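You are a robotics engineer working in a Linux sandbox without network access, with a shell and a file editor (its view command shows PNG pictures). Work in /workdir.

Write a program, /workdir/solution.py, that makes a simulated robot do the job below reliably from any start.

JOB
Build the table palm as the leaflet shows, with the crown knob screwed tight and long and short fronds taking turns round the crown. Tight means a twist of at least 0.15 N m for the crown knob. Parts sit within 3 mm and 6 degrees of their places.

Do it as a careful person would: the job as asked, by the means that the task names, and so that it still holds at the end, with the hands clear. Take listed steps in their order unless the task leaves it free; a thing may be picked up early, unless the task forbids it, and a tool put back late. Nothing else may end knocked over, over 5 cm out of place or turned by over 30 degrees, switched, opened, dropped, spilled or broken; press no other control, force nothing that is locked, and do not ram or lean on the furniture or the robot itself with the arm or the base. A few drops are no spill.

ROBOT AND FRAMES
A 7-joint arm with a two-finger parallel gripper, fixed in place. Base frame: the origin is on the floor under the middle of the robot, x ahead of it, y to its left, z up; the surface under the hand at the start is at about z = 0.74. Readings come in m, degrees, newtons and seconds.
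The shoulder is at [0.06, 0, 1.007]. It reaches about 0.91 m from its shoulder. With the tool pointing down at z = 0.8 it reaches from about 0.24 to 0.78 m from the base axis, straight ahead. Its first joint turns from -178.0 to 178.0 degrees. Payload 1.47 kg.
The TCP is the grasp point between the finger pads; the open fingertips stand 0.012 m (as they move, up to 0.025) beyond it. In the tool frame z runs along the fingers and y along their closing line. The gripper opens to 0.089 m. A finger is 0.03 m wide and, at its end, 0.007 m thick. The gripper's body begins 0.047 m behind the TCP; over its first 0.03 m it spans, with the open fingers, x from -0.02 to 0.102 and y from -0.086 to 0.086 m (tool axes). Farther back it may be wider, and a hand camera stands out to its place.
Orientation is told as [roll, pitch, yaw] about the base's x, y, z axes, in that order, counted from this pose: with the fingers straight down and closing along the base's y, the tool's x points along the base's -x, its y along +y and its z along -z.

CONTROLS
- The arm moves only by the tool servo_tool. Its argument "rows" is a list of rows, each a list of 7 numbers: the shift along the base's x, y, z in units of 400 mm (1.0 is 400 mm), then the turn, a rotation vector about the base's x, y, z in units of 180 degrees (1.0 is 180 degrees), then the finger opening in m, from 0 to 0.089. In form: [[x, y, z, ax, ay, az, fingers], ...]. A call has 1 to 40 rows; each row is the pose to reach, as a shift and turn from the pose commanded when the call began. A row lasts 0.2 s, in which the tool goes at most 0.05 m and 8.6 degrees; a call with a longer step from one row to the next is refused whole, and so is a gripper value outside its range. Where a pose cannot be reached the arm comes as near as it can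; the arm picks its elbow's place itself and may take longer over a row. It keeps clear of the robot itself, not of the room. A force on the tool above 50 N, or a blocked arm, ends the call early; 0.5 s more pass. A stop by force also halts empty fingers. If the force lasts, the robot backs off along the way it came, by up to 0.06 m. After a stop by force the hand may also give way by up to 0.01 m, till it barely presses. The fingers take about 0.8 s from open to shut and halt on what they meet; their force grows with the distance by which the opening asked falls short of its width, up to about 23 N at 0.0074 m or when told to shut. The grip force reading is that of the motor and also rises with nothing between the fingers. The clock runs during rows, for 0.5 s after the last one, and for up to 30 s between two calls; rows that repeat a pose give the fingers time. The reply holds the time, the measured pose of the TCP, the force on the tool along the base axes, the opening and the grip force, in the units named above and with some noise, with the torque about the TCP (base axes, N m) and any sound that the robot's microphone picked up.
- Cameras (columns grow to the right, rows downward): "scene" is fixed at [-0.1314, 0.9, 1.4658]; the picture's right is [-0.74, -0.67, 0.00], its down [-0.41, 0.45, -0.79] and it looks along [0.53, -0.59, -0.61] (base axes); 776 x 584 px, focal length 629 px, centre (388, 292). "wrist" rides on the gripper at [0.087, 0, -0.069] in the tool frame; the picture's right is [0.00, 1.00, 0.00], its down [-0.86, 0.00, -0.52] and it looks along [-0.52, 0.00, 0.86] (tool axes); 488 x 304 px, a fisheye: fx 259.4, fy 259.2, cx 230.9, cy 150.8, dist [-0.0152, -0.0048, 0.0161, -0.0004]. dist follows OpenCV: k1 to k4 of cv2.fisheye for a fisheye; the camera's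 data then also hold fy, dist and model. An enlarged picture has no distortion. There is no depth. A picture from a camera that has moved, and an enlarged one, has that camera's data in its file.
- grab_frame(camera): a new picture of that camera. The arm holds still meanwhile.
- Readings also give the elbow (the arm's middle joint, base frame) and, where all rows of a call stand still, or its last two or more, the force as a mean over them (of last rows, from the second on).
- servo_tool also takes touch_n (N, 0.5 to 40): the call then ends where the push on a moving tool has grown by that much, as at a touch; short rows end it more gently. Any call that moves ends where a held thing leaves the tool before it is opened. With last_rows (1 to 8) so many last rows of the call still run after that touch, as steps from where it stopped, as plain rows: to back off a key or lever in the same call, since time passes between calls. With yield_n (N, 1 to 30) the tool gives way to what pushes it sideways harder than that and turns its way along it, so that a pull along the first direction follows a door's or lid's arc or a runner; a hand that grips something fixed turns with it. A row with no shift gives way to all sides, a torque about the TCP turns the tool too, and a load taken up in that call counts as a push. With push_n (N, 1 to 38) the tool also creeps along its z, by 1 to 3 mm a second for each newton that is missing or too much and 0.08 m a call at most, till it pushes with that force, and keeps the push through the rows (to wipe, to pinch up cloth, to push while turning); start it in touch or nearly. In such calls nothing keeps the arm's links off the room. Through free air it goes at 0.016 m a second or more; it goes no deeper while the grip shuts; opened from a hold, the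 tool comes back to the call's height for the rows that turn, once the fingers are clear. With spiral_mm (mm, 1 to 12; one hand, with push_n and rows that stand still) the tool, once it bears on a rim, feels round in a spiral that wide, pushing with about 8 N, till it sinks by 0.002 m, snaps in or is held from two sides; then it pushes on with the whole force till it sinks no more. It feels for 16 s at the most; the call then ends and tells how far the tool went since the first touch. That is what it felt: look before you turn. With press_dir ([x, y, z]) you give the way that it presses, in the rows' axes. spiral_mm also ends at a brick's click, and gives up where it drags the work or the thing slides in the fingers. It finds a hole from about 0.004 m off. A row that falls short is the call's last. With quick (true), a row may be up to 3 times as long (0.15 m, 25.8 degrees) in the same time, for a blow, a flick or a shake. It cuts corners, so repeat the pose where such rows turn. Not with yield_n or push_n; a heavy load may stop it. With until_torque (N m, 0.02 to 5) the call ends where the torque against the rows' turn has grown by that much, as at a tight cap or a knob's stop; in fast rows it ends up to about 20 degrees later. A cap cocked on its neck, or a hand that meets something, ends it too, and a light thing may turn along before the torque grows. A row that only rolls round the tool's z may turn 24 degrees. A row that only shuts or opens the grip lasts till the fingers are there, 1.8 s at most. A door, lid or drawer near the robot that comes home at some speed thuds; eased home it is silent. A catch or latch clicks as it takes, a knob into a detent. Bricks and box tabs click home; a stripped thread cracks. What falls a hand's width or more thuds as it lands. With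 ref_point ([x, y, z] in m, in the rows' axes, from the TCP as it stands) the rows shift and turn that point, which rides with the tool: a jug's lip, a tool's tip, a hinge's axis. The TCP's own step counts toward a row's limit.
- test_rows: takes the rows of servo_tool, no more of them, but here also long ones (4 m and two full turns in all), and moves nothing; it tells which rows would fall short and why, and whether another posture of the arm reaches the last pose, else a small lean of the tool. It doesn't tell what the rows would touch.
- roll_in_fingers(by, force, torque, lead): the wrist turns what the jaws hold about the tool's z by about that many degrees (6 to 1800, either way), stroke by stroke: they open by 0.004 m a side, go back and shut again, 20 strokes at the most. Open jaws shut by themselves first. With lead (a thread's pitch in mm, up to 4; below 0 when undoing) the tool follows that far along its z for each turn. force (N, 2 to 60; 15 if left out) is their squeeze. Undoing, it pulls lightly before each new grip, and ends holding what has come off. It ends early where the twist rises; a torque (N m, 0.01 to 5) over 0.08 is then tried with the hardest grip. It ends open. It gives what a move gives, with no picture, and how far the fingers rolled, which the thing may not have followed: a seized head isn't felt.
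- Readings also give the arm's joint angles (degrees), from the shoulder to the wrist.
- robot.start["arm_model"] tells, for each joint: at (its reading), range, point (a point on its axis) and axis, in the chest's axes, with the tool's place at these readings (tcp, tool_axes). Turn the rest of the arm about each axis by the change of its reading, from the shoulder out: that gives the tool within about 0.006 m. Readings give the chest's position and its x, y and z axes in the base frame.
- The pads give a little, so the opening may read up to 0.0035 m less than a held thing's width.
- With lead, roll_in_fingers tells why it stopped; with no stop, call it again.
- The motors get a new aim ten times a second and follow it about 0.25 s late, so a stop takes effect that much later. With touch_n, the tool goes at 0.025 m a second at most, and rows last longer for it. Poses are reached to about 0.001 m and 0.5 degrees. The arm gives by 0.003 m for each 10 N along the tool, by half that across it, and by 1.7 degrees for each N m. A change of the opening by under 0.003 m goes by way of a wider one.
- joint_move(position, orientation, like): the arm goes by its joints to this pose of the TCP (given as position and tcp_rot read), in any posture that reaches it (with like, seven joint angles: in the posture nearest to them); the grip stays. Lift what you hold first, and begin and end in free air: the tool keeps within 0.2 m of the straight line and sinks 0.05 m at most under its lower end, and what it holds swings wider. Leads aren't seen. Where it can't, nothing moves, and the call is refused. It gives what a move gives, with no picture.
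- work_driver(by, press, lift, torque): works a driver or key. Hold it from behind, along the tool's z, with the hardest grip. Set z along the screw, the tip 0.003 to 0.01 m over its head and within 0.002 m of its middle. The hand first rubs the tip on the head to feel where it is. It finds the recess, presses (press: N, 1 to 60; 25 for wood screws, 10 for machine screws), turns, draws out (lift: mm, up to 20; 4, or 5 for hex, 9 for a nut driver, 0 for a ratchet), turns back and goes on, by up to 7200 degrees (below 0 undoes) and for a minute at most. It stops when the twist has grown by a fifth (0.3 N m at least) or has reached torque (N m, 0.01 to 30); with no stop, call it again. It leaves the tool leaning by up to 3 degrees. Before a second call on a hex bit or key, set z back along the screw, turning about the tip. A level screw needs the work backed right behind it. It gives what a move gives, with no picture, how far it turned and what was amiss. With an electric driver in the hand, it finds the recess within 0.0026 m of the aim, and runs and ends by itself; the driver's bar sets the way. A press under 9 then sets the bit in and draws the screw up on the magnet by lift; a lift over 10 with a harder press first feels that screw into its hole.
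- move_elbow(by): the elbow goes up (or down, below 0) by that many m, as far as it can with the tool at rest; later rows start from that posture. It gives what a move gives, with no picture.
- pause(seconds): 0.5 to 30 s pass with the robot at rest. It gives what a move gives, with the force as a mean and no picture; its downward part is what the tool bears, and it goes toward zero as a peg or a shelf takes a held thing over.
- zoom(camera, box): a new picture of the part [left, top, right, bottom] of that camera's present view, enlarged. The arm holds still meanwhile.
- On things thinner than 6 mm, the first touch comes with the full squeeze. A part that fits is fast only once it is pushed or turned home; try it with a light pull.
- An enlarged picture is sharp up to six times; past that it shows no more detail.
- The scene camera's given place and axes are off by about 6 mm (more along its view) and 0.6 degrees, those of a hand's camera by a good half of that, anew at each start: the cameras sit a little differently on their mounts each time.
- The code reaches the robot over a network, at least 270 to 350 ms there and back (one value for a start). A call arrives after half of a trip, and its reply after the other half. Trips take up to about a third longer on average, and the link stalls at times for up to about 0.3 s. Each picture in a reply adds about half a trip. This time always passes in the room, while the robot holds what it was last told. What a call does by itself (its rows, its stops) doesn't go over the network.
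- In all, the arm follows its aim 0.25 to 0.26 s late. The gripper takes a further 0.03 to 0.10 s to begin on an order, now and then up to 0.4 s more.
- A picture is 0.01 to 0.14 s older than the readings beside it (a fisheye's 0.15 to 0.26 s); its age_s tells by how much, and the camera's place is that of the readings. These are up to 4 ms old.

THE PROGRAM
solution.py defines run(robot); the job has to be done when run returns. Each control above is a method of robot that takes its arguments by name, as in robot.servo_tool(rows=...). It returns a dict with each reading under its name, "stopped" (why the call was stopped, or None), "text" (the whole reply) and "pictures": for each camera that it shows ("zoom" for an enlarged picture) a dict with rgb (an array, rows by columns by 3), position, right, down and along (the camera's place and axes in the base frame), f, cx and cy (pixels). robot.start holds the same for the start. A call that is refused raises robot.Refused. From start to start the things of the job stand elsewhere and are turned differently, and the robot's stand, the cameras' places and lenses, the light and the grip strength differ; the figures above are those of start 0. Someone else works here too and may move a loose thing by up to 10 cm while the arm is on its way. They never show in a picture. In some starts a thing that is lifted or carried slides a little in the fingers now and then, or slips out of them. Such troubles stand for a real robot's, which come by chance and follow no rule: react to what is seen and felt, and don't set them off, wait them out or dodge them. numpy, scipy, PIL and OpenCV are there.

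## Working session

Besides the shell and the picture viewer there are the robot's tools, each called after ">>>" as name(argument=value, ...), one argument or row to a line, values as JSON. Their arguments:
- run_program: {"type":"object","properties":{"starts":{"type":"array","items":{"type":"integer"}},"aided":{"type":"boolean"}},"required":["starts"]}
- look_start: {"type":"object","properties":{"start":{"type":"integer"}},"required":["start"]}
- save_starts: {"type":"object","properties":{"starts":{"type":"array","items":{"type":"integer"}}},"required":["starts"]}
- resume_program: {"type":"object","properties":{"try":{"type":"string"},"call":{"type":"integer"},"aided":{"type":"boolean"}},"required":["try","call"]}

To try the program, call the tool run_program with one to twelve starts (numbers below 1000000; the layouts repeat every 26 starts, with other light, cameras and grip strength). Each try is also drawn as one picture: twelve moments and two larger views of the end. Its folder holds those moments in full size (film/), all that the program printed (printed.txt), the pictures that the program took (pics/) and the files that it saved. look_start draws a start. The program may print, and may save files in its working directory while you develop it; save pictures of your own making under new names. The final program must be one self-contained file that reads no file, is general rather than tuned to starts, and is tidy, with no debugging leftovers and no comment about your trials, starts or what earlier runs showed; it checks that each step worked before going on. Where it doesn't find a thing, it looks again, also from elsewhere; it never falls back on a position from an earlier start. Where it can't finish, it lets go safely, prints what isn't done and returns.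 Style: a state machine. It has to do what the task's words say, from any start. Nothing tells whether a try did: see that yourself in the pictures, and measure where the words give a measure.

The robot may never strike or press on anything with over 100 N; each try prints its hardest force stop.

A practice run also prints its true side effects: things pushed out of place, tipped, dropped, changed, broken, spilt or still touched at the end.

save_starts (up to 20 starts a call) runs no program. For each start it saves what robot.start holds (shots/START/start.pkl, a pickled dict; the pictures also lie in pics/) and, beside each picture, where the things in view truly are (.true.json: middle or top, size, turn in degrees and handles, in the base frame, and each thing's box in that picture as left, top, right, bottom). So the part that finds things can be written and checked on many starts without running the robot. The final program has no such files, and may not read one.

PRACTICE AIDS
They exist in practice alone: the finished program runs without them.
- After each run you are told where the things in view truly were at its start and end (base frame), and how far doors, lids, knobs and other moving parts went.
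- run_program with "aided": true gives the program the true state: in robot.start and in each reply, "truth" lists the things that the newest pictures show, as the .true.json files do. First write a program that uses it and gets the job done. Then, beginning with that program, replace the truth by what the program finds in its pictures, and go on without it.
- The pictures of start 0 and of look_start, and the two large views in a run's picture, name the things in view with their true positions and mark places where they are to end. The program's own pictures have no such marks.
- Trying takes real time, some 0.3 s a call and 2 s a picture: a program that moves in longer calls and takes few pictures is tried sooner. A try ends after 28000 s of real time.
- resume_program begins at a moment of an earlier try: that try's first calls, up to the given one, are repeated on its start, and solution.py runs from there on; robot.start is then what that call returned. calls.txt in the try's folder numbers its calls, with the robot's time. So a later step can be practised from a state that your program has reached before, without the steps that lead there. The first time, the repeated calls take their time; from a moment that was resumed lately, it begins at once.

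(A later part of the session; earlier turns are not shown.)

```bash
cd /workdir; cat src/c_fit.py src/d_find.py
```

```text
# ---------------------------------------------------------------- searching and fitting

class Field:
    """A level grid over part of the table, onto which the pictures are laid."""

    def __init__(self, low, high, step):
        self.low, self.step = np.array(low[:2], float), step
        self.size = np.ceil((np.array(high[:2]) - self.low) / step).astype(int) + 1

    def places(self, z=0.0):
        xs, ys = (self.low[i] + self.step * np.arange(self.size[i]) for i in (0, 1))
        return grid(xs, ys, [z]).reshape(len(xs), len(ys), 3).transpose(1, 0, 2)

    def lay(self, views, evidence, z, least=1.0):
        """The mean, at the height z, of what the views that see a place say about it."""
        total, weight = np.zeros((2, *self.size[::-1]), np.float32)
        for view in views:
            seen = view.plan(view.free, (*self.low, z), self.step, self.size)
            total += seen * view.plan(evidence(view), (*self.low, z), self.step, self.size)
            weight += seen
        return total / np.maximum(weight, least)

    def gather(self, layers, points):
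        """For every place the sum of the layers, each read at its point's offset from there."""
        total = np.zeros(self.size[::-1], np.float32)
        (w, h), offsets = self.size, np.round(np.asarray(points)[:, :2] / self.step).astype(int)
        for layer, (i, j) in zip(layers, offsets):
            if abs(i) < w and abs(j) < h:
                total[max(0, -j):h - max(0, j), max(0, -i):w - max(0, i)] += \
                    layer[max(0, j):h + min(0, j), max(0, i):w + min(0, i)]
        return total

    def search(self, layers, points, yaws):
        """The mean score of a pattern of points at every place, and the yaw that gives it."""
        best = np.full(self.size[::-1], -np.inf, np.float32)
        turned = np.zeros(self.size[::-1], np.float32)
        for yaw in yaws:
            score = self.gather(layers, points @ spin(yaw * Z).T)
            turned[score > best] = yaw
            np.maximum(best, score, out=best)
        return best / len(points), turned

    def peaks(self, score, turned, z, apart, least):
        """The local best scores with their poses, the best first."""
        size = 2 * int(apart / self.step) + 1
        rows, columns = np.nonzero((score >= cv2.dilate(score, np.ones((size, size), np.uint8))) & (score > least))
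        found = []
        for j, i in sorted(zip(rows, columns), key=lambda cell: -score[cell]):
            T = pose(spin((0 if turned is None else turned[j, i]) * Z), [*(self.low + self.step * np.array([i, j])), z])
            if all(gap(T, other)[0] > apart for _, other in found):
                found.append((float(score[j, i]), T))
        return found


SLIDE = np.eye(6)[[0, 1]]
SHIFT = np.eye(6)[[0, 1, 2]]
FLAT = np.eye(6)[[0, 1, 5]]
UPRIGHT = np.eye(6)[[0, 1, 2, 5]]
LEANING = np.eye(6)[[0, 1, 2, 3, 4]]
ANYHOW = np.eye(6)


def nudged(T, change, about):
    """The pose after a shift (mm) and a turn (degrees) about a point of the thing, both in base axes."""
    turn, pivot = spin(change[3:]), apply(T, about)
    return pose(turn @ T[:3, :3], pivot + turn @ (T[:3, 3] - pivot) + change[:3] / 1000)


def loop(points):
    """A closed curve as points with their tangents."""
    return np.hstack([points, unit(np.roll(points, -1, 0) - np.roll(points, 1, 0))])


def rectangle(length, width, z=0.0, count=6):
    corners = np.array([[1, 1, 0], [-1, 1, 0], [-1, -1, 0], [1, -1, 0]]) * [length / 2, width / 2, 0] + z * Z
    return np.array([[*(a + share * (b - a)), *unit(b - a)] for a, b in zip(corners, np.roll(corners, -1, 0))
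                     for share in np.linspace(0.15, 0.85, count)])


def contrast(view):
    return view.cached("contrast", lambda: np.log(view.rgb + 12))


def fit_edges(views, curves, T, freedom, reaches, image=contrast, stiffness=0.01, covers=()):
    """Moves a thing till its curves lie on edges. Returns its pose and the share of points with an edge.

    reaches tells, round by round, how far to each side an edge is sought; covers are bodies in the way.
    """
    start, change, about = T, np.zeros(len(freedom)), curves[:, :3].mean(0)
    masks = [np.float32(view.free * ~view.draw(covers, 2)) if len(covers) else view.free for view in views]
    support = 0.0
    for reach in reaches:
        matches, in_sight = [], 0
        for view, mask in zip(views, masks):
            points = apply(T, curves[:, :3])
            pixels = view.project(points)
            along = unit(view.project(points + 0.001 * curves[:, 3:] @ T[:3, :3].T) - pixels)
            normals = along[:, ::-1] * [1, -1]
            scale = view.focal / np.linalg.norm(T[:3, 3] - view.eye)
            half = max(reach * scale, 2.0)
            offsets = np.linspace(-half, half, 2 * int(half * 1.5) + 1)
            spots = pixels[:, None] + offsets[:, None] * normals[:, None]
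            step = normals[:, None] * max(0.8, 0.00015 * scale)
            rise = view.sample(image(view), spots + step) - view.sample(image(view), spots - step)
            strength = np.linalg.norm(rise.reshape(*spots.shape[:2], -1), axis=2)
            peak = (strength * np.exp(-0.5 * (offsets / half) ** 2))[:, 1:-1].argmax(1) + 1
            a, b, c = (strength[np.arange(len(peak)), peak + k] for k in (-1, 0, 1))
            fine = np.clip((a - c) / np.minimum(2 * (a + c - 2 * b), -1e-6), -1, 1)
            seen = view.sample(mask, spots).min(1) > 0.99
            good = seen & (b > 0.035) & (b >= np.maximum(a, c))
            found = pixels + (offsets[peak] + fine * (offsets[1] - offsets[0]))[:, None] * normals
            matches.append((view, curves[good, :3], found[good], normals[good] * 1000 / scale, np.minimum(b[good] / 0.15, 1)))
            in_sight += seen.sum()
        if sum(len(match[1]) for match in matches) < 12:
            return T, 0.0

        def misses(x):
            moved = nudged(start, x @ freedom, about)
            return np.concatenate([((view.project(apply(moved, points)) - found) * normals).sum(1)
                                   for view, points, found, normals, _ in matches])

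        trust = np.concatenate([match[4] for match in matches])
        for _ in range(4):
            miss = misses(change)
            J = np.column_stack([(misses(change + 0.01 * e) - miss) / 0.01 for e in np.eye(len(freedom))])
            weight = trust / (1 + (miss / (250 * reach)) ** 2)
            change = change - np.linalg.solve(J.T @ (J * weight[:, None]) + stiffness * np.eye(len(freedom)),
                                              J.T @ (weight * miss) + stiffness * change)
        T = nudged(start, change @ freedom, about)
        support = (np.abs(misses(change)) < 500 * reach).sum() / max(in_sight, 0.3 * len(curves))
    return T, support


class Shape:
    """A thing as convex pieces, in its own frame."""

    def __init__(self, pieces):
        self.pieces = pieces
        self.points = np.vstack(pieces)
        ends = np.cumsum([0] + [len(piece) for piece in pieces])
        self.spans = [slice(a, b) for a, b in zip(ends, ends[1:])]
        self.middle = (self.points.min(0) + self.points.max(0)) / 2

    def bodies(self, T):
        points = apply(T, self.points)
        return [points[span] for span in self.spans]


class Window:
    """The part of a view round a thing, in cells of a given size, with what is seen of the thing there."""

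    def __init__(self, view, shape, T, cell, image, open_to_view):
        self.view, self.shape = view, shape
        self.scale = min(np.linalg.norm(apply(T, shape.middle) - view.eye) / view.focal / cell, 1.0)
        pixels = view.project(apply(T, shape.points)).clip(0, view.size)
        self.corner = pixels.min(0) - 6 / self.scale
        self.size = tuple((np.ptp(pixels, axis=0) * self.scale).astype(int) + 13)
        self.seen, self.care = self.cut(image), self.cut(open_to_view) > 0.8

    def cut(self, image):
        warp = np.column_stack([np.eye(2), -self.corner]) * self.scale
        return cv2.warpAffine(cv2.GaussianBlur(image, (0, 0), 0.3 / self.scale), warp, self.size)

    def render(self, T):
        canvas = np.zeros((4 * self.size[1], 4 * self.size[0]), np.uint8)
        cells = (self.view.project(apply(T, self.shape.points)) - self.corner) * self.scale
        points = (64 * cells + 24).clip(-1e5, 1e5).round().astype(np.int32)
        for span in self.shape.spans:
            cv2.fillConvexPoly(canvas, cv2.convexHull(points[span]), 255, cv2.LINE_8, 4)
        return cv2.resize(canvas, self.size, interpolation=cv2.INTER_AREA) / np.float32(255)

    def watch(self, T):
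        """Limits the comparison to the thing's outline at this pose and a band round it."""
        self.band = self.care & (cv2.dilate(self.render(T), np.ones((7, 7), np.uint8)) > 0.1)

    def misses(self, T):
        return cv2.GaussianBlur((self.render(T) - self.seen) * self.band, (0, 0), 0.8)[self.band]


def fit_outline(views, shape, T, freedom, cells, image, covers=(), stiffness=0.02, about=None):
    """Moves a thing till its outline matches an image of each view, in ever finer cells.

    Returns its pose, the overlap (0 to 1) of outline and image, and how many whole views of it there are.
    """
    about = shape.middle if about is None else about
    lever = np.linalg.norm(np.ptp(shape.points, axis=0)) / 3
    masks = [np.float32(view.free * ~view.draw(covers, 1)) for view in views]
    start, change, windows = T, np.zeros(len(freedom)), []
    for cell in cells:
        steps = 0.4 * cell * np.abs(freedom) @ np.repeat([1000, np.degrees(1 / lever)], 3)
        windows = [Window(view, shape, T, cell, image(view), mask) for view, mask in zip(views, masks)]

        def misses(x):
            moved = nudged(start, x @ freedom, about)
            return np.concatenate([window.misses(moved) for window in windows])

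        for _ in range(5):
            for window in windows:
                window.watch(T)
            if sum(window.band.sum() for window in windows) < 20:
                return T, 0.0, 0.0
            miss = misses(change)
            J = np.column_stack([(misses(change + step) - misses(change - step)) / 2 for step in np.diag(steps)]) / steps
            weight = 1 / (1 + (miss / 0.5) ** 2)
            step = -np.linalg.solve(J.T @ (J * weight[:, None]) + np.diag(stiffness + 0.02 / steps ** 2),
                                    J.T @ (weight * miss) + stiffness * change)
            size = np.abs(step / steps).max()
            change = change + step * min(1.3, 6 / max(size, 1e-9))
            T = nudged(start, change @ freedom, about)
            if size < 0.2:
                break
    common = either = sights = 0.0
    for window in windows:
        window.watch(T)
        drawn = window.render(T)
        common += np.minimum(drawn, window.seen)[window.band].sum()
        either += np.maximum(drawn, window.seen)[window.band].sum()
        sights += drawn[window.band].sum() / max(drawn.sum(), 1)
    return T, common / max(either, 1), sights


# ---------------------------------------------------------------- the pot, the leaflet and the boards

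WORK_AREA = (0.15, -0.66), (0.92, 0.80)
TABLE_HEIGHT, TABLE_EDGE = 0.74, 0.205
POT_HEIGHT, POT_RADIUS, GRAVEL_RADIUS = 0.038, 0.076, 0.068
GRAVEL_TINT = np.array([-0.04, 0.14])
SHEET_WIDTH, SHEET_LENGTH, SHEET_SLOPE = 0.42, 0.297, 59.0
BOARD_HEIGHT, PARTS_BOARD, RACK_BOARD = 0.008, (0.18, 0.30), (0.30, 0.26)
HOLDER_SIZE, HOLDER_HEIGHT = (0.022, 0.024), 0.016
HOLDERS = grid((-0.1343, 0.0055), (-0.0975, -0.0325, 0.0325, 0.0975), [HOLDER_HEIGHT])


def blueness(view):
    return view.cached("blueness", lambda: (view.rgb[..., 2] - view.rgb[..., 0]) / 80)


def find_pot(views, level, low=WORK_AREA[0], high=WORK_AREA[1]):
    """The middle of the gravel, from the newest view that shows the pot's blue rim, or None."""
    field = Field(low, high, 0.002)
    rim, inside = circle(0.072, count=40), circle(0.062, count=40)
    for view in reversed(views):
        blue = field.lay([view], lambda v: np.clip((v.tint[0] - v.tint[1] - 0.05) * 4, 0, 1), level)
        score = field.gather([blue] * 40 + [-blue] * 40, np.vstack([rim, inside])) / 40
        for _, T in field.peaks(score, None, level, 0.1, 0.35)[:1]:
            return T
    return None


def fit_pot(views, T, finest=0.001, covers=()):
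    reaches = [reach for reach in (0.008, 0.004, 0.002, 0.001) if reach >= finest]
    T, support = fit_edges(views, loop(circle(GRAVEL_RADIUS, count=120)), T, SLIDE, reaches, blueness, covers=covers)
    return T if support > 0.5 else None


def balance(camera, views, centre):
    """Sets the camera's gains so that the gravel shows its true colour."""
    gravel = np.vstack([circle(radius, count=200) for radius in (0.03, 0.04, 0.05)]) + centre
    colours = [view.sample(np.float32(view.raw), view.project(gravel)).mean(0) for view in views
               if view.sample(view.free, view.project(gravel)).min() > 0.99 and fit_pot([view], pose(None, centre), 0.004) is not None]
    if colours:
        red, green, blue = np.median(colours, axis=0)
        camera.gains = np.float32([green / red, 1, green / blue] * np.exp(-np.insert(GRAVEL_TINT, 1, 0)))


def match_gravel(views, centre):
    """Follows patches of gravel through the views: rows of view number, patch number and pixel."""
    step, half, reach = 0.0003, 14, 45
    corner = centre - [250 * step, 250 * step, 0]
    plans = [view.plan(np.float32(view.raw[..., 1]), corner, step, (500, 500)) for view in views]
    spots = [(i, j) for i in range(70, 440, 30) for j in range(70, 440, 30) if 40 < np.hypot(i - 250, j - 250) < 185]
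    rows = []
    for (k, plan), (n, (i, j)) in itertools.product(enumerate(plans), enumerate(spots)):
        patch = plans[0][j - half:j + half + 1, i - half:i + half + 1]
        area = plan[j - half - reach:j + half + reach + 1, i - half - reach:i + half + reach + 1]
        score = cv2.matchTemplate(area, patch, cv2.TM_CCOEFF_NORMED)
        _, best, _, (a, b) = cv2.minMaxLoc(score)
        if best > 0.8 and 0 < min(a, b) and max(a, b) < 2 * reach:
            fine = [(before - after) / (2 * (before + after - 2 * best))
                    for before, after in (score[b, [a - 1, a + 1]], score[[b - 1, b + 1], a])]
            place = corner + step * np.r_[np.add([i + a - reach, j + b - reach], fine), 0]
            rows.append((k, n, *views[k].project(place)))
    return np.array(rows)


def calibrate(camera, views, centre):
    """Sets the camera's mount so that all views agree on the gravel. Returns the gravel's height, or None."""
    rows = match_gravel(views, centre)
    which, patch = rows[:, 0].astype(int), np.unique(rows[:, 1], return_inverse=True)[1]
    if (np.bincount(which) > 30).sum() < 6:
        return None

    def misses(x):
        camera.mount = pose(spin(x[3:6]), x[:3] / 1000)
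        places = np.zeros((len(rows), 2))
        for k, view in enumerate(views):
            view.update()
            places[which == k] = view.on_level(rows[which == k, 2:], centre[2] + x[6] / 1000)[:, :2]
        mean = np.column_stack([np.bincount(patch, places[:, i]) / np.bincount(patch) for i in (0, 1)])
        return np.r_[((places - mean[patch]) * 30 / mean.std(0).mean()).ravel(), 0.05 * x[:3]]

    fit = least_squares(misses, np.zeros(7), loss="soft_l1", f_scale=0.15)
    if np.median(np.abs(misses(fit.x))) > 0.25:
        camera.mount = np.eye(4)
        return None
    return centre[2] + fit.x[6] / 1000


def sheet_points(ups, acrosses):
    return np.array([up * heading(0, SHEET_SLOPE) + across * Y for up in ups for across in acrosses])


def find_leaflet(views, table):
    """The pose of the middle of the leaflet's lower edge, x pointing behind it, or None."""
    def paper(view):
        a, b = view.tint
        return view.cached("paper", lambda: np.float32((np.abs(a - 0.03) < 0.11) & (np.abs(b) < 0.13) & (view.rgb[..., 1] > 45)))

    field, edge = Field((0.1, -0.8), (1.2, 1.0), 0.006), SHEET_WIDTH / 2
    ups = (0.008, 0.05, 0.10, 0.15)
    on = np.vstack([sheet_points(ups[:1], np.linspace(0.008 - edge, edge - 0.008, 16)),
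                    sheet_points(ups[1:], np.linspace(0.008 - edge, edge - 0.008, 5))])
    off = np.vstack([grid([-0.008], np.linspace(-edge, edge, 16), [0]), sheet_points(ups, (-edge - 0.01, edge + 0.01))])
    levels = {z: field.lay(views, paper, table + z) for z in set(on[:, 2]) | set(off[:, 2])}
    layers = [levels[z] for z in on[:, 2]] + [-levels[z] for z in off[:, 2]]
    score, turned = field.search(layers, np.vstack([on, off]), range(-180, 180, 2))
    found = field.peaks(score, turned, table, 0.3, 0.25)
    return found[0][1] if found else None


def find_board(views, table, size, holders=()):
    """The pose of the middle of a light board's top, or None."""
    def lightness(view):
        return view.cached("lightness", lambda: contrast(view)[..., 1] * np.float32(view.tint[0] < 0.1)
                           + np.float32(view.tint[0] >= 0.1) * np.median(contrast(view)[..., 1]))

    top, field = table + BOARD_HEIGHT, Field(*WORK_AREA, 0.003)
    light = cv2.GaussianBlur(field.lay(views, lightness, top, 1e-3), (0, 0), 1)
    slope = [np.clip(cv2.Sobel(light, cv2.CV_32F, *order) / 0.5, -1, 1) for order in ((1, 0), (0, 1))]
    outline = rectangle(*size, count=10)
    best = (0.3, None)
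    for yaw in range(-90, 90, 2):
        turn = spin(yaw * Z)
        inward = [slope[0] * n[0] + slope[1] * n[1] for n in np.cross(Z, outline[::10, 3:]) @ turn.T]
        score = field.gather([side for side in inward for _ in range(10)], outline[:, :3] @ turn.T) / len(outline)
        j, i = np.unravel_index(score.argmax(), score.shape)
        if score[j, i] > best[0]:
            best = score[j, i], pose(turn, [*(field.low + field.step * np.array([i, j])), top])
    if best[1] is None:
        return None
    T = fit_edges(views, rectangle(*size, count=20), best[1], FLAT, (0.005, 0.003, 0.002), lightness)[0]
    if len(holders):
        def brightness(candidate):
            spots = apply(candidate, holders)
            return sum((view.sample(lightness(view), view.project(spots)) * view.sample(view.free, view.project(spots))).sum()
                       / max(view.sample(view.free, view.project(spots)).sum(), 1) for view in views)
        T = min((T, T @ pose(spin(180 * Z))), key=brightness)
    return T
```

```bash
cd /workdir; cat src/e_parts.py src/f_site.py
```

```text
# ---------------------------------------------------------------- the parts

def filled(pieces, step):
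    """Points all through convex pieces, about a step apart."""
    spans = [np.linspace(piece[a], piece[b], int(2 * np.ptp(piece, axis=0).max() / step) + 2).reshape(-1, 3)
             for piece in pieces for a, b in [np.triu_indices(len(piece), 1)]]
    points = np.vstack(list(pieces) + spans)
    return points[np.unique(np.floor(points / step), axis=0, return_index=True)[1]]


def lathed(*profile):
    """A convex body of revolution, from pairs of radius and height in mm."""
    return np.vstack([circle(radius / 1000, z / 1000, 20) for radius, z in profile])


def box(length, width, low, high):
    return grid((-length / 2, length / 2), (-width / 2, width / 2), (low, high))


class Round(Shape):
    """A part of the trunk. Its frame is in the middle of its underside, z up."""

    def __init__(self, name, pieces, width, grip, rims=()):
        super().__init__(pieces)
        self.name, self.width = name, width
        self.tip_height, self.grip_height = np.array(grip) / 1000
        self.height = self.points[:, 2].max()
        top = np.linalg.norm(self.points[self.points[:, 2] == self.height, :2], axis=1).max()
        self.cloud = np.vstack([filled(pieces, 0.006)] + [circle(r, self.height, 40) for r in np.arange(top, 0, -0.004)])
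        self.rims = np.vstack([loop(circle(r / 1000, z / 1000, 60)) for r, z in rims] + [np.zeros((0, 6))])
        self.hole = loop(circle(0.0055, self.height, 60))
        self.edges = np.vstack([self.rims, self.hole])


class Frond(Shape):
    """A frond. Its frame is where the tab meets the stalk, the tab pointing down and the blade along x."""
    TAB, THICKNESS, BREADTH = 0.018, 0.008, 0.011

    def __init__(self, name, stalk, rib, widths, sweep, droop, rests):
        stalk = np.insert(np.vstack([[(-4, 0), (4, 0)], stalk]), 1, 0, axis=1) / 1000
        u = np.linspace(0, 1, 24)[:, None]
        spine = np.hstack([(1 - u) ** 3, 3 * u * (1 - u) ** 2, 3 * u * u * (1 - u), u ** 3]) @ np.insert(rib, 1, 0, axis=1) / 1000
        along = unit(np.gradient(spine, axis=0, edge_order=2))
        width = np.polynomial.chebyshev.chebval(2 * u - 1, widths) / 1000
        rise = along * np.polyval(sweep, width) - np.cross(along, Y) * np.polyval(droop, width)
        tips = [spine + rise + side * width * Y for side in (1, -1)]
        leaflets = [np.stack([spine - 0.0035 * along, belly - 0.0018 * along, tip, belly + 0.0018 * along,
                              spine + 0.0035 * along], 1) for tip in tips for belly in [0.2 * spine + 0.8 * tip]]
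        joints = np.vstack([stalk[3:5].mean(0), spine[2::3]])
        girth = np.linspace(0.002, 0.0006, len(joints))[:, None, None] * np.array([Y, -Y, Z - X, X - Z])
        ribs = [np.vstack((joints[:, None] + girth)[i:i + 2]) for i in range(len(joints) - 1)]
        tab = np.vstack([box(0.008, 0.005, -0.0155, 0), box(0.0056, 0.0026, -self.TAB, 0)])
        super().__init__([np.vstack([stalk + 0.0035 * Y, stalk - 0.0035 * Y]), tab, *np.vstack(leaflets), *ribs])
        self.name, self.cloud, self.tip = name, filled(self.pieces, 0.004), spine[-1]
        self.heel, self.neck = 0.004 * Z, stalk[2:5].mean(0)
        self.blade_cloud = filled([leaflet for side in leaflets for leaflet in side[5:]], 0.004)
        self.stalk_marks = np.linspace(self.heel, self.neck, 8)
        self.blade_marks = np.vstack([(0.3 * spine + 0.7 * tip)[1::3] for tip in tips] + [spine[[0, 8, 16, 23]]])
        self.belly_pitch = dict(rests)[0]
        self.rests = [self.lying(roll, pitch) for roll, pitch in rests]
        self.rests.append(pose(spin(3 * Y), (BOARD_HEIGHT + self.TAB) * Z - self.middle[0] * X))

    def lying(self, roll, pitch):
        turn = spin(pitch * Y) @ spin(roll * X)
        return pose(turn, [*(-turn @ self.middle)[:2], -(self.points @ turn[2]).min()])


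FOOT = Round("trunk foot", [lathed((27, 0), (27, 9), (17, 26))], 0.053, (2, 5), [(17, 26), (27, 9)])
SECTION = Round("trunk section", [lathed((14.5, 0), (18.3, 27))], 0.036, (9, 26), [(18, 27)])
COCONUTS = Round("coconut ring", [lathed((16, 0), (16, 16)), lathed((21, 0), (26, 7), (21, 14))], 0.048, (2, 7), [(16, 16)])
CROWN = Round("crown", [lathed((29, 0), (29, 22))], 0.058, (5, 14), [(29, 22)])
KNOB = Round("crown knob", [lathed((9, 0), (9, 6)), lathed((12.8, 5), (12.8, 22), (2, 30))], 0.0255, (8, 15))
LONG = Frond("long frond", [(35.6, 23.1), (34.4, 29.6), (28.2, 30.2), (-3.9, 10.3)],
             [(36.8, 29.1), (65.5, 54.0), (111.9, 36.8), (123.5, 13.4)], (18.4, -3.4, -7.3), (0.395, -0.001), (0.29, -0.0027),
             [(0, 11), (180, -18), (70, 0), (-70, 0)])
SHORT = Frond("short frond", [(26.1, 31.4), (26.0, 39.2), (18.8, 40.6), (-3.9, 10.9)],
              [(23.8, 40.6), (35.6, 73.5), (75.4, 88.3), (96.9, 73.1)], (16.4, -3.0, -6.6), (0.265, 0.0006), (0.18, 0.0002),
              [(68, 11), (-68, 11), (0, 42), (180, -48)])
TRUNK = [FOOT] + [SECTION] * 4 + [COCONUTS, CROWN]
SLOTS = [pose(spin(45 * k * Z), 0.02035 * heading(45 * k) + CROWN.height * Z) for k in range(8)]
SLOT_EDGES = rectangle(0.0086, 0.0056, count=6)
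HOLDER_EDGES = np.vstack([rectangle(*HOLDER_SIZE, count=8), SLOT_EDGES])
CROWN_EDGES = np.vstack([CROWN.rims] + [np.hstack([apply(slot, SLOT_EDGES[:, :3]), SLOT_EDGES[:, 3:] @ slot[:3, :3].T])
                                        for slot in SLOTS])


class Part:
    """One of the things to build with, where it was last seen."""

    def __init__(self, kind, T, quality=1.0):
        self.kind, self.pose, self.quality = kind, T, quality

    @property
    def middle(self):
        return apply(self.pose, self.kind.middle)

    @property
    def bodies(self):
        return self.kind.bodies(self.pose)

    @property
    def cloud(self):
        return apply(self.pose, self.kind.cloud)


def soft(excess, width):
    return np.clip(0.5 + excess / width, 0, 1)


def greenness(view):
    def make():
        a, b = view.tint
        leafy = 0.7 * (a + b - 0.42 - 12 / (view.rgb[..., 1] + 6))
        return soft(np.minimum(np.minimum(leafy, a + 0.2 * b - 0.1), b + 0.05), 0.2)
    return view.cached("greenness", make)


def brassiness(view):
    def make():
        a, b = view.tint
        return cv2.morphologyEx(soft(np.minimum(b + 0.3 * a - 0.5, 0.2 - a), 0.2), cv2.MORPH_CLOSE, np.ones((5, 5)))
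    return view.cached("brassiness", make)


def showing(views, point):
    return [view for view in views if view.sample(view.free, view.project(point[None]))[0] > 0.99]


def edge_score(views, curves, T):
    """How well curves lie on edges, from 0 to 1."""
    total = count = 0
    for view in views:
        points = apply(T, curves[:, :3])
        pixels = view.project(points)
        step = unit(view.project(points + 0.001 * curves[:, 3:] @ T[:3, :3].T) - pixels)[:, ::-1] * [1, -1]
        step *= max(1.2, 0.0005 * view.focal / np.linalg.norm(T[:3, 3] - view.eye))
        rise = view.sample(contrast(view), pixels + step) - view.sample(contrast(view), pixels - step)
        seen = view.sample(view.free, pixels) > 0.99
        total, count = total + np.minimum(np.linalg.norm(rise[seen], axis=1) / 0.15, 1).sum(), count + seen.sum()
    return total / max(count, len(curves) / 2)


def find_holes(view, field, z):
    """Places at the height z that are darker than all that lies round them."""
    light = view.plan(contrast(view)[..., 1], (*field.low, z), field.step, field.size)
    seen = view.plan(view.free, (*field.low, z), field.step, field.size)
    reach = round(0.0105 / field.step)
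    round_about = cv2.circle(np.zeros((2 * reach + 1,) * 2, np.uint8), (reach, reach), reach, 1)
    score = cv2.erode(light * (seen > 0.99), round_about) - cv2.GaussianBlur(light, (0, 0), 0.003 / field.step)
    return [T[:3, 3] for _, T in field.peaks(score * (seen > 0.99), None, z, 0.008, 0.12)]


def ring_kinds(view, points):
    """The rings whose colour these points all have."""
    spots = view.project(points)
    a, b = (view.sample(channel, spots) for channel in view.tint)
    if a.std() > 0.1 or view.sample(contrast(view), spots)[:, 1].std() > 0.17:
        return []
    if a.mean() > 0.15:
        return [CROWN] if b.mean() > 0.2 else []
    if b.mean() + 0.5 * a.mean() > 0.45:
        return [COCONUTS]
    return [FOOT, SECTION] if a.mean() < -0.12 else []


def find_rings(views, site, field):
    """The parts with a hole that stand upright in the field."""
    rings = []
    for view in reversed(views):
        hidden = view.draw(site.fixtures())
        for place in find_holes(view, field, site.table + 0.027):
            pixel = view.project(place)
            if hidden[tuple(pixel.astype(int)[::-1])] or any(
                    np.linalg.norm(view.project(apply(ring.pose, ring.kind.height * Z)) - pixel)
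                    * np.linalg.norm(place - view.eye) / view.focal < 0.48 * ring.kind.width for ring in rings):
                continue
            options = []
            for kind in ring_kinds(view, place + circle(0.0105, count=16)):
                floor = site.floor(view.on_level(pixel, site.table + kind.height)[None])[0]
                T = pose(None, view.on_level(pixel, floor + kind.height) - kind.height * Z)
                T = fit_edges([view], kind.edges, T, SLIDE, (0.003, 0.0015))[0]
                others = [other for other in showing(views, T[:3, 3]) if other is view or
                          edge_score([other], kind.edges, fit_edges([other], kind.edges, T, SLIDE, (0.004, 0.002))[0]) > 0.6]
                T = fit_edges(others, kind.edges, T, SHIFT, (0.004, 0.002, 0.0015), stiffness=0.5)[0]
                options.append(Part(kind, T, edge_score(others, kind.rims, T)))
            best = max(options, key=lambda ring: ring.quality + 0.12 * (ring.kind is FOOT), default=None)
            if best is not None and best.quality > 0.77:
                rings.append(best)
    return rings


def find_knobs(views, site, field, covers):
    z = site.table + 0.02
    brass = field.lay(views, lambda view: view.cached("free brass", lambda: brassiness(view) * ~view.draw(covers, 2)), z)
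    marks = np.vstack([circle(0.005, count=8), circle(0.009, count=12), circle(0.022, count=20)])
    score = field.gather([brass] * 20 + [-brass] * 20, marks) / 20
    knobs = []
    for _, T in field.peaks(score, None, z, 0.03, 0.4)[:3]:
        T[2, 3] = site.floor(T[None, :3, 3])[0]
        T, overlap, _ = fit_outline(showing(views, T[:3, 3]), KNOB, T, SHIFT, (0.002, 0.001), brassiness, covers, 0.3)
        if overlap > 0.7:
            knobs.append(Part(KNOB, T, overlap))
    return knobs


def guess_fronds(views, site, field, covers):
    """Rough poses of fronds, the likeliest first, from the colours of stalk and blade."""
    masks = {id(view): greenness(view) * ~view.draw(covers, 1) for view in views}
    colours = {"stalk": lambda a, b: a < 0.45,
               LONG: lambda a, b: (b < 0.27 + 0.6 * a) & (a > 0.25),
               SHORT: lambda a, b: (b > 0.27 + 0.6 * a) & (a > 0.3)}
    images = {(name, id(view)): cv2.dilate(masks[id(view)] * (0.3 + 0.7 * np.float32(test(*view.tint))), None)
              for name, test in colours.items() for view in views}
    layers, guesses = {}, []
    for kind in (LONG, SHORT):
        names = ["stalk"] * 2 * len(kind.stalk_marks) + [kind] * len(kind.blade_marks)
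        for rest in kind.rests:
            marks = apply(rest, np.vstack([kind.stalk_marks, kind.stalk_marks, kind.blade_marks]))
            keys = [(name, round(z / 0.008)) for name, z in zip(names, marks[:, 2])]
            for name, level in set(keys) - set(layers):
                layers[name, level] = field.lay(views, lambda view: images[name, id(view)], site.table + 0.008 * level)
            score, turned = field.search([layers[key] for key in keys], marks, range(0, 360, 6))
            guesses += [Part(kind, T @ rest, quality) for quality, T in field.peaks(score, turned, site.table, 0.015, 0.5)]
    return sorted(guesses, key=lambda guess: -guess.quality)


def fit_frond(views, frond, site, covers, cells, **options):
    """Refines a frond's pose. A tab that stands in a holder is left out of the comparison."""
    if site.holder_of(frond) is not None:
        covers = covers + [apply(frond.pose, box(0.012, 0.01, -Frond.TAB - 0.002, 0))]
    T, overlap, sights = fit_outline(views, frond.kind, frond.pose, ANYHOW, cells, greenness, covers, **options)
    return Part(frond.kind, T, overlap * min(sights / 0.5, 1))


def find_fronds(views, site, field, covers):
    def blade(frond):
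        return apply(frond.pose, frond.kind.blade_marks).mean(0)

    def others(frond=None):
        return covers + [body for other in fronds if other is not frond for body in other.bodies]

    guesses, fronds = guess_fronds(views, site, field, covers), []
    for _ in range(16):
        if not guesses:
            break
        rivals = [guess for guess in guesses if np.linalg.norm(blade(guess) - blade(guesses[0])) < 0.025]
        seeing = sorted(showing(views, blade(rivals[0])), key=lambda view: np.linalg.norm(view.eye - blade(rivals[0])))[:4]
        best = max((fit_frond(seeing, rival, site, others(), (0.005, 0.003)) for rival in rivals[:4]
                    if rival.quality > rivals[0].quality - 0.15), key=lambda frond: frond.quality)
        guesses = [guess for guess in guesses if guess not in rivals]
        if best.quality > 0.6:
            fronds.append(best)
            tree = cKDTree(best.cloud)
            guesses = [guess for guess in guesses
                       if np.median(tree.query(apply(guess.pose, guess.kind.blade_marks))[0]) > 0.012]
    fronds = [fit_frond(showing(views, blade(frond)), frond, site, others(frond), (0.002, 0.001)) for frond in fronds]
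    return [frond for frond in fronds if frond.quality > 0.65]


def refit(views, part, site):
    """A part's pose from close pictures, with a quality that tells whether it is there at all."""
    kind, covers = part.kind, site.covers(part)
    if isinstance(kind, Frond):
        found = fit_frond(views, part, site, covers, (0.003, 0.0015, 0.0007))
        return found if found.quality > 0.7 else None
    if kind is KNOB:
        T, overlap, sights = fit_outline(views, kind, part.pose, SHIFT, (0.002, 0.001, 0.0005), brassiness, covers, 0.3)
        return Part(kind, T, overlap) if overlap > 0.75 and sights > 0.4 else None
    T = fit_edges(views, kind.hole, part.pose, SHIFT, (0.004, 0.003, 0.0015), stiffness=0.05)[0]
    T = fit_edges(views, kind.edges if kind is CROWN else kind.hole, T, LEANING, (0.002, 0.001, 0.0006), stiffness=0.002)[0]
    if angle_between(T[:3, 2], Z) < 5:
        T = pose(None, apply(T, kind.height * Z) - kind.height * Z)
    quality = min(edge_score([view], kind.hole, T) for view in views)
    return Part(kind, T, quality) if quality > 0.7 else None


def on_trunk(view, part):
    """Whether the far side of the part's top shows its colour, and what lies beyond it does not."""
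    top = apply(part.pose, part.kind.height * Z)
    arc = np.array([heading(azimuth_of(top - view.eye) + turn) for turn in range(-50, 51, 5)])
    return part.kind in ring_kinds(view, top + 0.012 * arc) and \
        part.kind not in ring_kinds(view, top + (part.kind.width / 2 + 0.007) * arc)


def guess_crown(views, site):
    """The crown's pose to a degree or so, from its rim, its dark slots and the fronds that stand in it."""
    crown = site.crown()
    T = fit_edges(views, CROWN.rims, crown.pose, SLIDE, (0.004, 0.002), covers=site.covers(crown))[0]
    slots = [slot[:3, 3] + 0.002 * k * slot[:3, 0] for slot in SLOTS for k in (-1, 0, 1)]
    blades = [apply(inverse(crown.pose) @ frond.pose, frond.kind.blade_marks) for frond in site.planted()]

    def score(candidate):
        return sum(sum(view.sample(greenness(view), view.project(apply(candidate, marks))).mean() for marks in blades)
                   - view.sample(contrast(view), view.project(apply(candidate, slots)))[:, 1].mean() for view in views)
    return max((pose(spin((azimuth_of(T[:3, 0]) + turn) * Z), T[:3, 3]) for turn in range(-44, 45)), key=score)


def fit_crown(views, site, covers=()):
    """The pose of the crown on the trunk from its rim and its slots, or None."""
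    crown = site.crown()
    above = [body for part in site.loose + site.built if part.middle[2] > crown.middle[2] for body in part.bodies]
    T, support = fit_edges(views, CROWN_EDGES, crown.pose, FLAT, (0.002, 0.001, 0.0007), stiffness=0.05,
                           covers=above + list(covers))
    return T if support > 0.45 else None


def palm_still_there(view, site, covers):
    """Whether the crown, the knob or the pot is seen in its place."""
    knob = next(part for part in site.built if part.kind is KNOB)
    fronds = [body for frond in site.planted() for body in frond.bodies] + covers
    return (fit_crown([view], site, covers) is not None
            or fit_outline([view], KNOB, knob.pose, SLIDE, (0.002, 0.001), brassiness, fronds)[1] > 0.55
            or fit_pot([view], site.pot, covers=site.covers()[1:] + covers) is not None)


def still_there(view, part, site):
    """False if the picture shows the part's place, and the part is not in it."""
    kind = part.kind
    if kind in TRUNK:
        T = fit_edges([view], kind.hole, part.pose, SLIDE, (0.003, 0.0015))[0]
        return edge_score([view], kind.hole, T) > 0.7
    image = brassiness if kind is KNOB else greenness
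    _, overlap, sights = fit_outline([view], kind, part.pose, SLIDE, (0.002, 0.001), image, site.covers(part))
    return overlap > 0.55 or sights < 0.15


def fit_in_hand(view, part, site):
    """The pose of a part that may have slid between the pads and turned about their closing line."""
    kind, (across, _, along), none = part.kind, view.tool[:3, :3].T, np.zeros(3)
    closing = view.tool[:3, 1]
    freedom = np.array([[*across, *none], [*along, *none], [*none, *closing], [*closing, *none]])
    if kind in TRUNK:
        T, support = fit_edges([view], kind.hole, part.pose, freedom, (0.004, 0.003, 0.0015, 0.0006), stiffness=0.05)
        return T if support > 0.5 else part.pose
    about = apply(inverse(part.pose) @ view.tool, 0.015 * Z)
    image, cells = (brassiness, (0.002, 0.001, 0.0004)) if kind is KNOB else (greenness, (0.003, 0.0015, 0.0006))
    T, overlap, sights = fit_outline([view], kind, part.pose, freedom, cells, image, (), 0.3, about)
    return T if overlap > 0.75 and sights > 0.1 else part.pose


# ---------------------------------------------------------------- what stands on the table

class Site:
    """All that is known of the table and the things on it."""
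    ROD_RADIUS, ROD_LENGTH, STUD_LENGTH = 0.005, 0.184, 0.013

    def __init__(self, table, shoulder):
        self.table, self.shoulder = table, shoulder
        self.pot = self.leaflet = self.rack = None
        self.boards, self.loose, self.built = [], [], []

    def floor(self, points):
        """The height of what lies under each point: the table or a board."""
        heights = np.full(len(points), self.table)
        for T, size in self.boards:
            heights[(np.abs(apply(inverse(T), points)[:, :2]) < np.array(size) / 2).all(1)] = T[2, 3]
        return heights

    def holders(self):
        return [] if self.rack is None else [self.rack @ pose(None, place) for place in HOLDERS]

    def holder_of(self, frond):
        return next((holder for holder in self.holders()
                     if gap(holder, frond.pose)[0] < 0.009 and frond.pose[2, 2] > 0.95), None)

    def pot_bodies(self):
        return [apply(self.pot, lathed((60, -38), (76, -4), (76, 0))),
                apply(self.pot, lathed((5, 0), (5, 1000 * self.ROD_LENGTH)))]

    def leaflet_bodies(self):
        if self.leaflet is None:
            return []
        front = sheet_points((0, SHEET_LENGTH), (-SHEET_WIDTH / 2, SHEET_WIDTH / 2))
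        return [apply(self.leaflet, np.vstack([front, front * [1.4, 1, 0]]))]

    def fixtures(self):
        """Bodies of all that is not there to be picked up."""
        holders = [apply(holder, box(*HOLDER_SIZE, -HOLDER_HEIGHT, 0)) for holder in self.holders()]
        return self.pot_bodies() + self.leaflet_bodies() + holders + [body for part in self.built for body in part.bodies]

    def move_pot(self, T):
        for part in self.built:
            part.pose = shifted(part.pose, T[:3, 3] - self.pot[:3, 3])
        self.pot = T

    def move_crown(self, T):
        """The pot and all that is built go along with the crown."""
        move = T @ inverse(self.crown().pose)
        self.pot = move @ self.pot
        for part in self.built:
            part.pose = move @ part.pose

    def seat(self):
        """The height at which the next part of the trunk comes to rest."""
        return self.pot[2, 3] + sum(part.kind.height for part in self.built if part.kind in TRUNK)

    def planted(self):
        return [part for part in self.built if isinstance(part.kind, Frond)]

    def crown(self):
        return next(part for part in self.built if part.kind is CROWN)

    def slots(self):
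        return [self.crown().pose @ slot for slot in SLOTS]

    def free_slots(self, kind):
        """The empty slots that this kind of frond may take, long and short taking turns."""
        slots = self.slots()
        taken = {min(range(8), key=lambda k: gap(slots[k], frond.pose)[0]): frond.kind for frond in self.planted()}
        return [slot for k, slot in enumerate(slots)
                if k not in taken and all((k - j) % 2 == (other is not kind) for j, other in taken.items())]

    def canopy(self, points):
        """Heights that are safe even if someone has moved the pot or a part."""
        heights = np.full(len(points), self.table + 0.115)
        if self.pot is not None:
            top = max([self.pot[2, 3] + self.ROD_LENGTH] + [part.cloud[:, 2].max() for part in self.built])
            near = np.linalg.norm(points[:, :2] - self.pot[:2, 3], axis=1) < (0.25 if self.planted() else 0.135)
            heights[near] = top + 0.008
        return heights

    def obstacles(self, without=None):
        column = np.vstack([circle(0.07, z, 24) for z in np.arange(0.75, 1.11, 0.02)]) + self.shoulder * [1, 1, 0]
        clouds = [(column, 0.01)]
        if self.pot is None:
            return Obstacles(clouds, lambda points: self.table + 0.235, self.canopy)
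        bowl = np.vstack([circle(r, 0, 80) for r in np.arange(POT_RADIUS, 0, -0.008)] + [circle(0.07, -0.018, 80)])
        clouds += [(apply(self.pot, bowl), 0.002),
                   (apply(self.pot, grid([0], [0], np.arange(0, self.ROD_LENGTH, 0.004))), self.ROD_RADIUS)]
        if self.leaflet is not None:
            sheet = sheet_points(np.linspace(0, SHEET_LENGTH, 20), np.linspace(-SHEET_WIDTH / 2, SHEET_WIDTH / 2, 28))
            clouds.append((apply(self.leaflet, np.vstack([sheet, sheet[::3] * [1.4, 1, 0]])), 0.012))
        for T, (length, width) in self.boards:
            rim = grid(np.linspace(-0.5, 0.5, 61), np.linspace(-0.5, 0.5, 61), [0])
            clouds.append((apply(T, rim[np.abs(rim).max(1) == 0.5] * [length, width, 0] - 0.003 * Z), 0.001))
        block = grid(*(np.linspace(-side / 2, side / 2, 6) for side in HOLDER_SIZE), (0, -0.008))
        clouds += [(apply(holder, block), 0.0) for holder in self.holders()]
        clouds += [(part.cloud, 0.0) for part in self.loose + self.built if part is not without]
        return Obstacles(clouds, self.floor, self.canopy)

    def covers(self, part=None):
        """Bodies that may hide this part, or be taken for it."""
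        return self.pot_bodies() + self.leaflet_bodies() + [
            body for other in self.loose + self.built
            if other is not part and (part is None or np.linalg.norm(other.middle - part.middle) < 0.25)
            for body in other.bodies]
```

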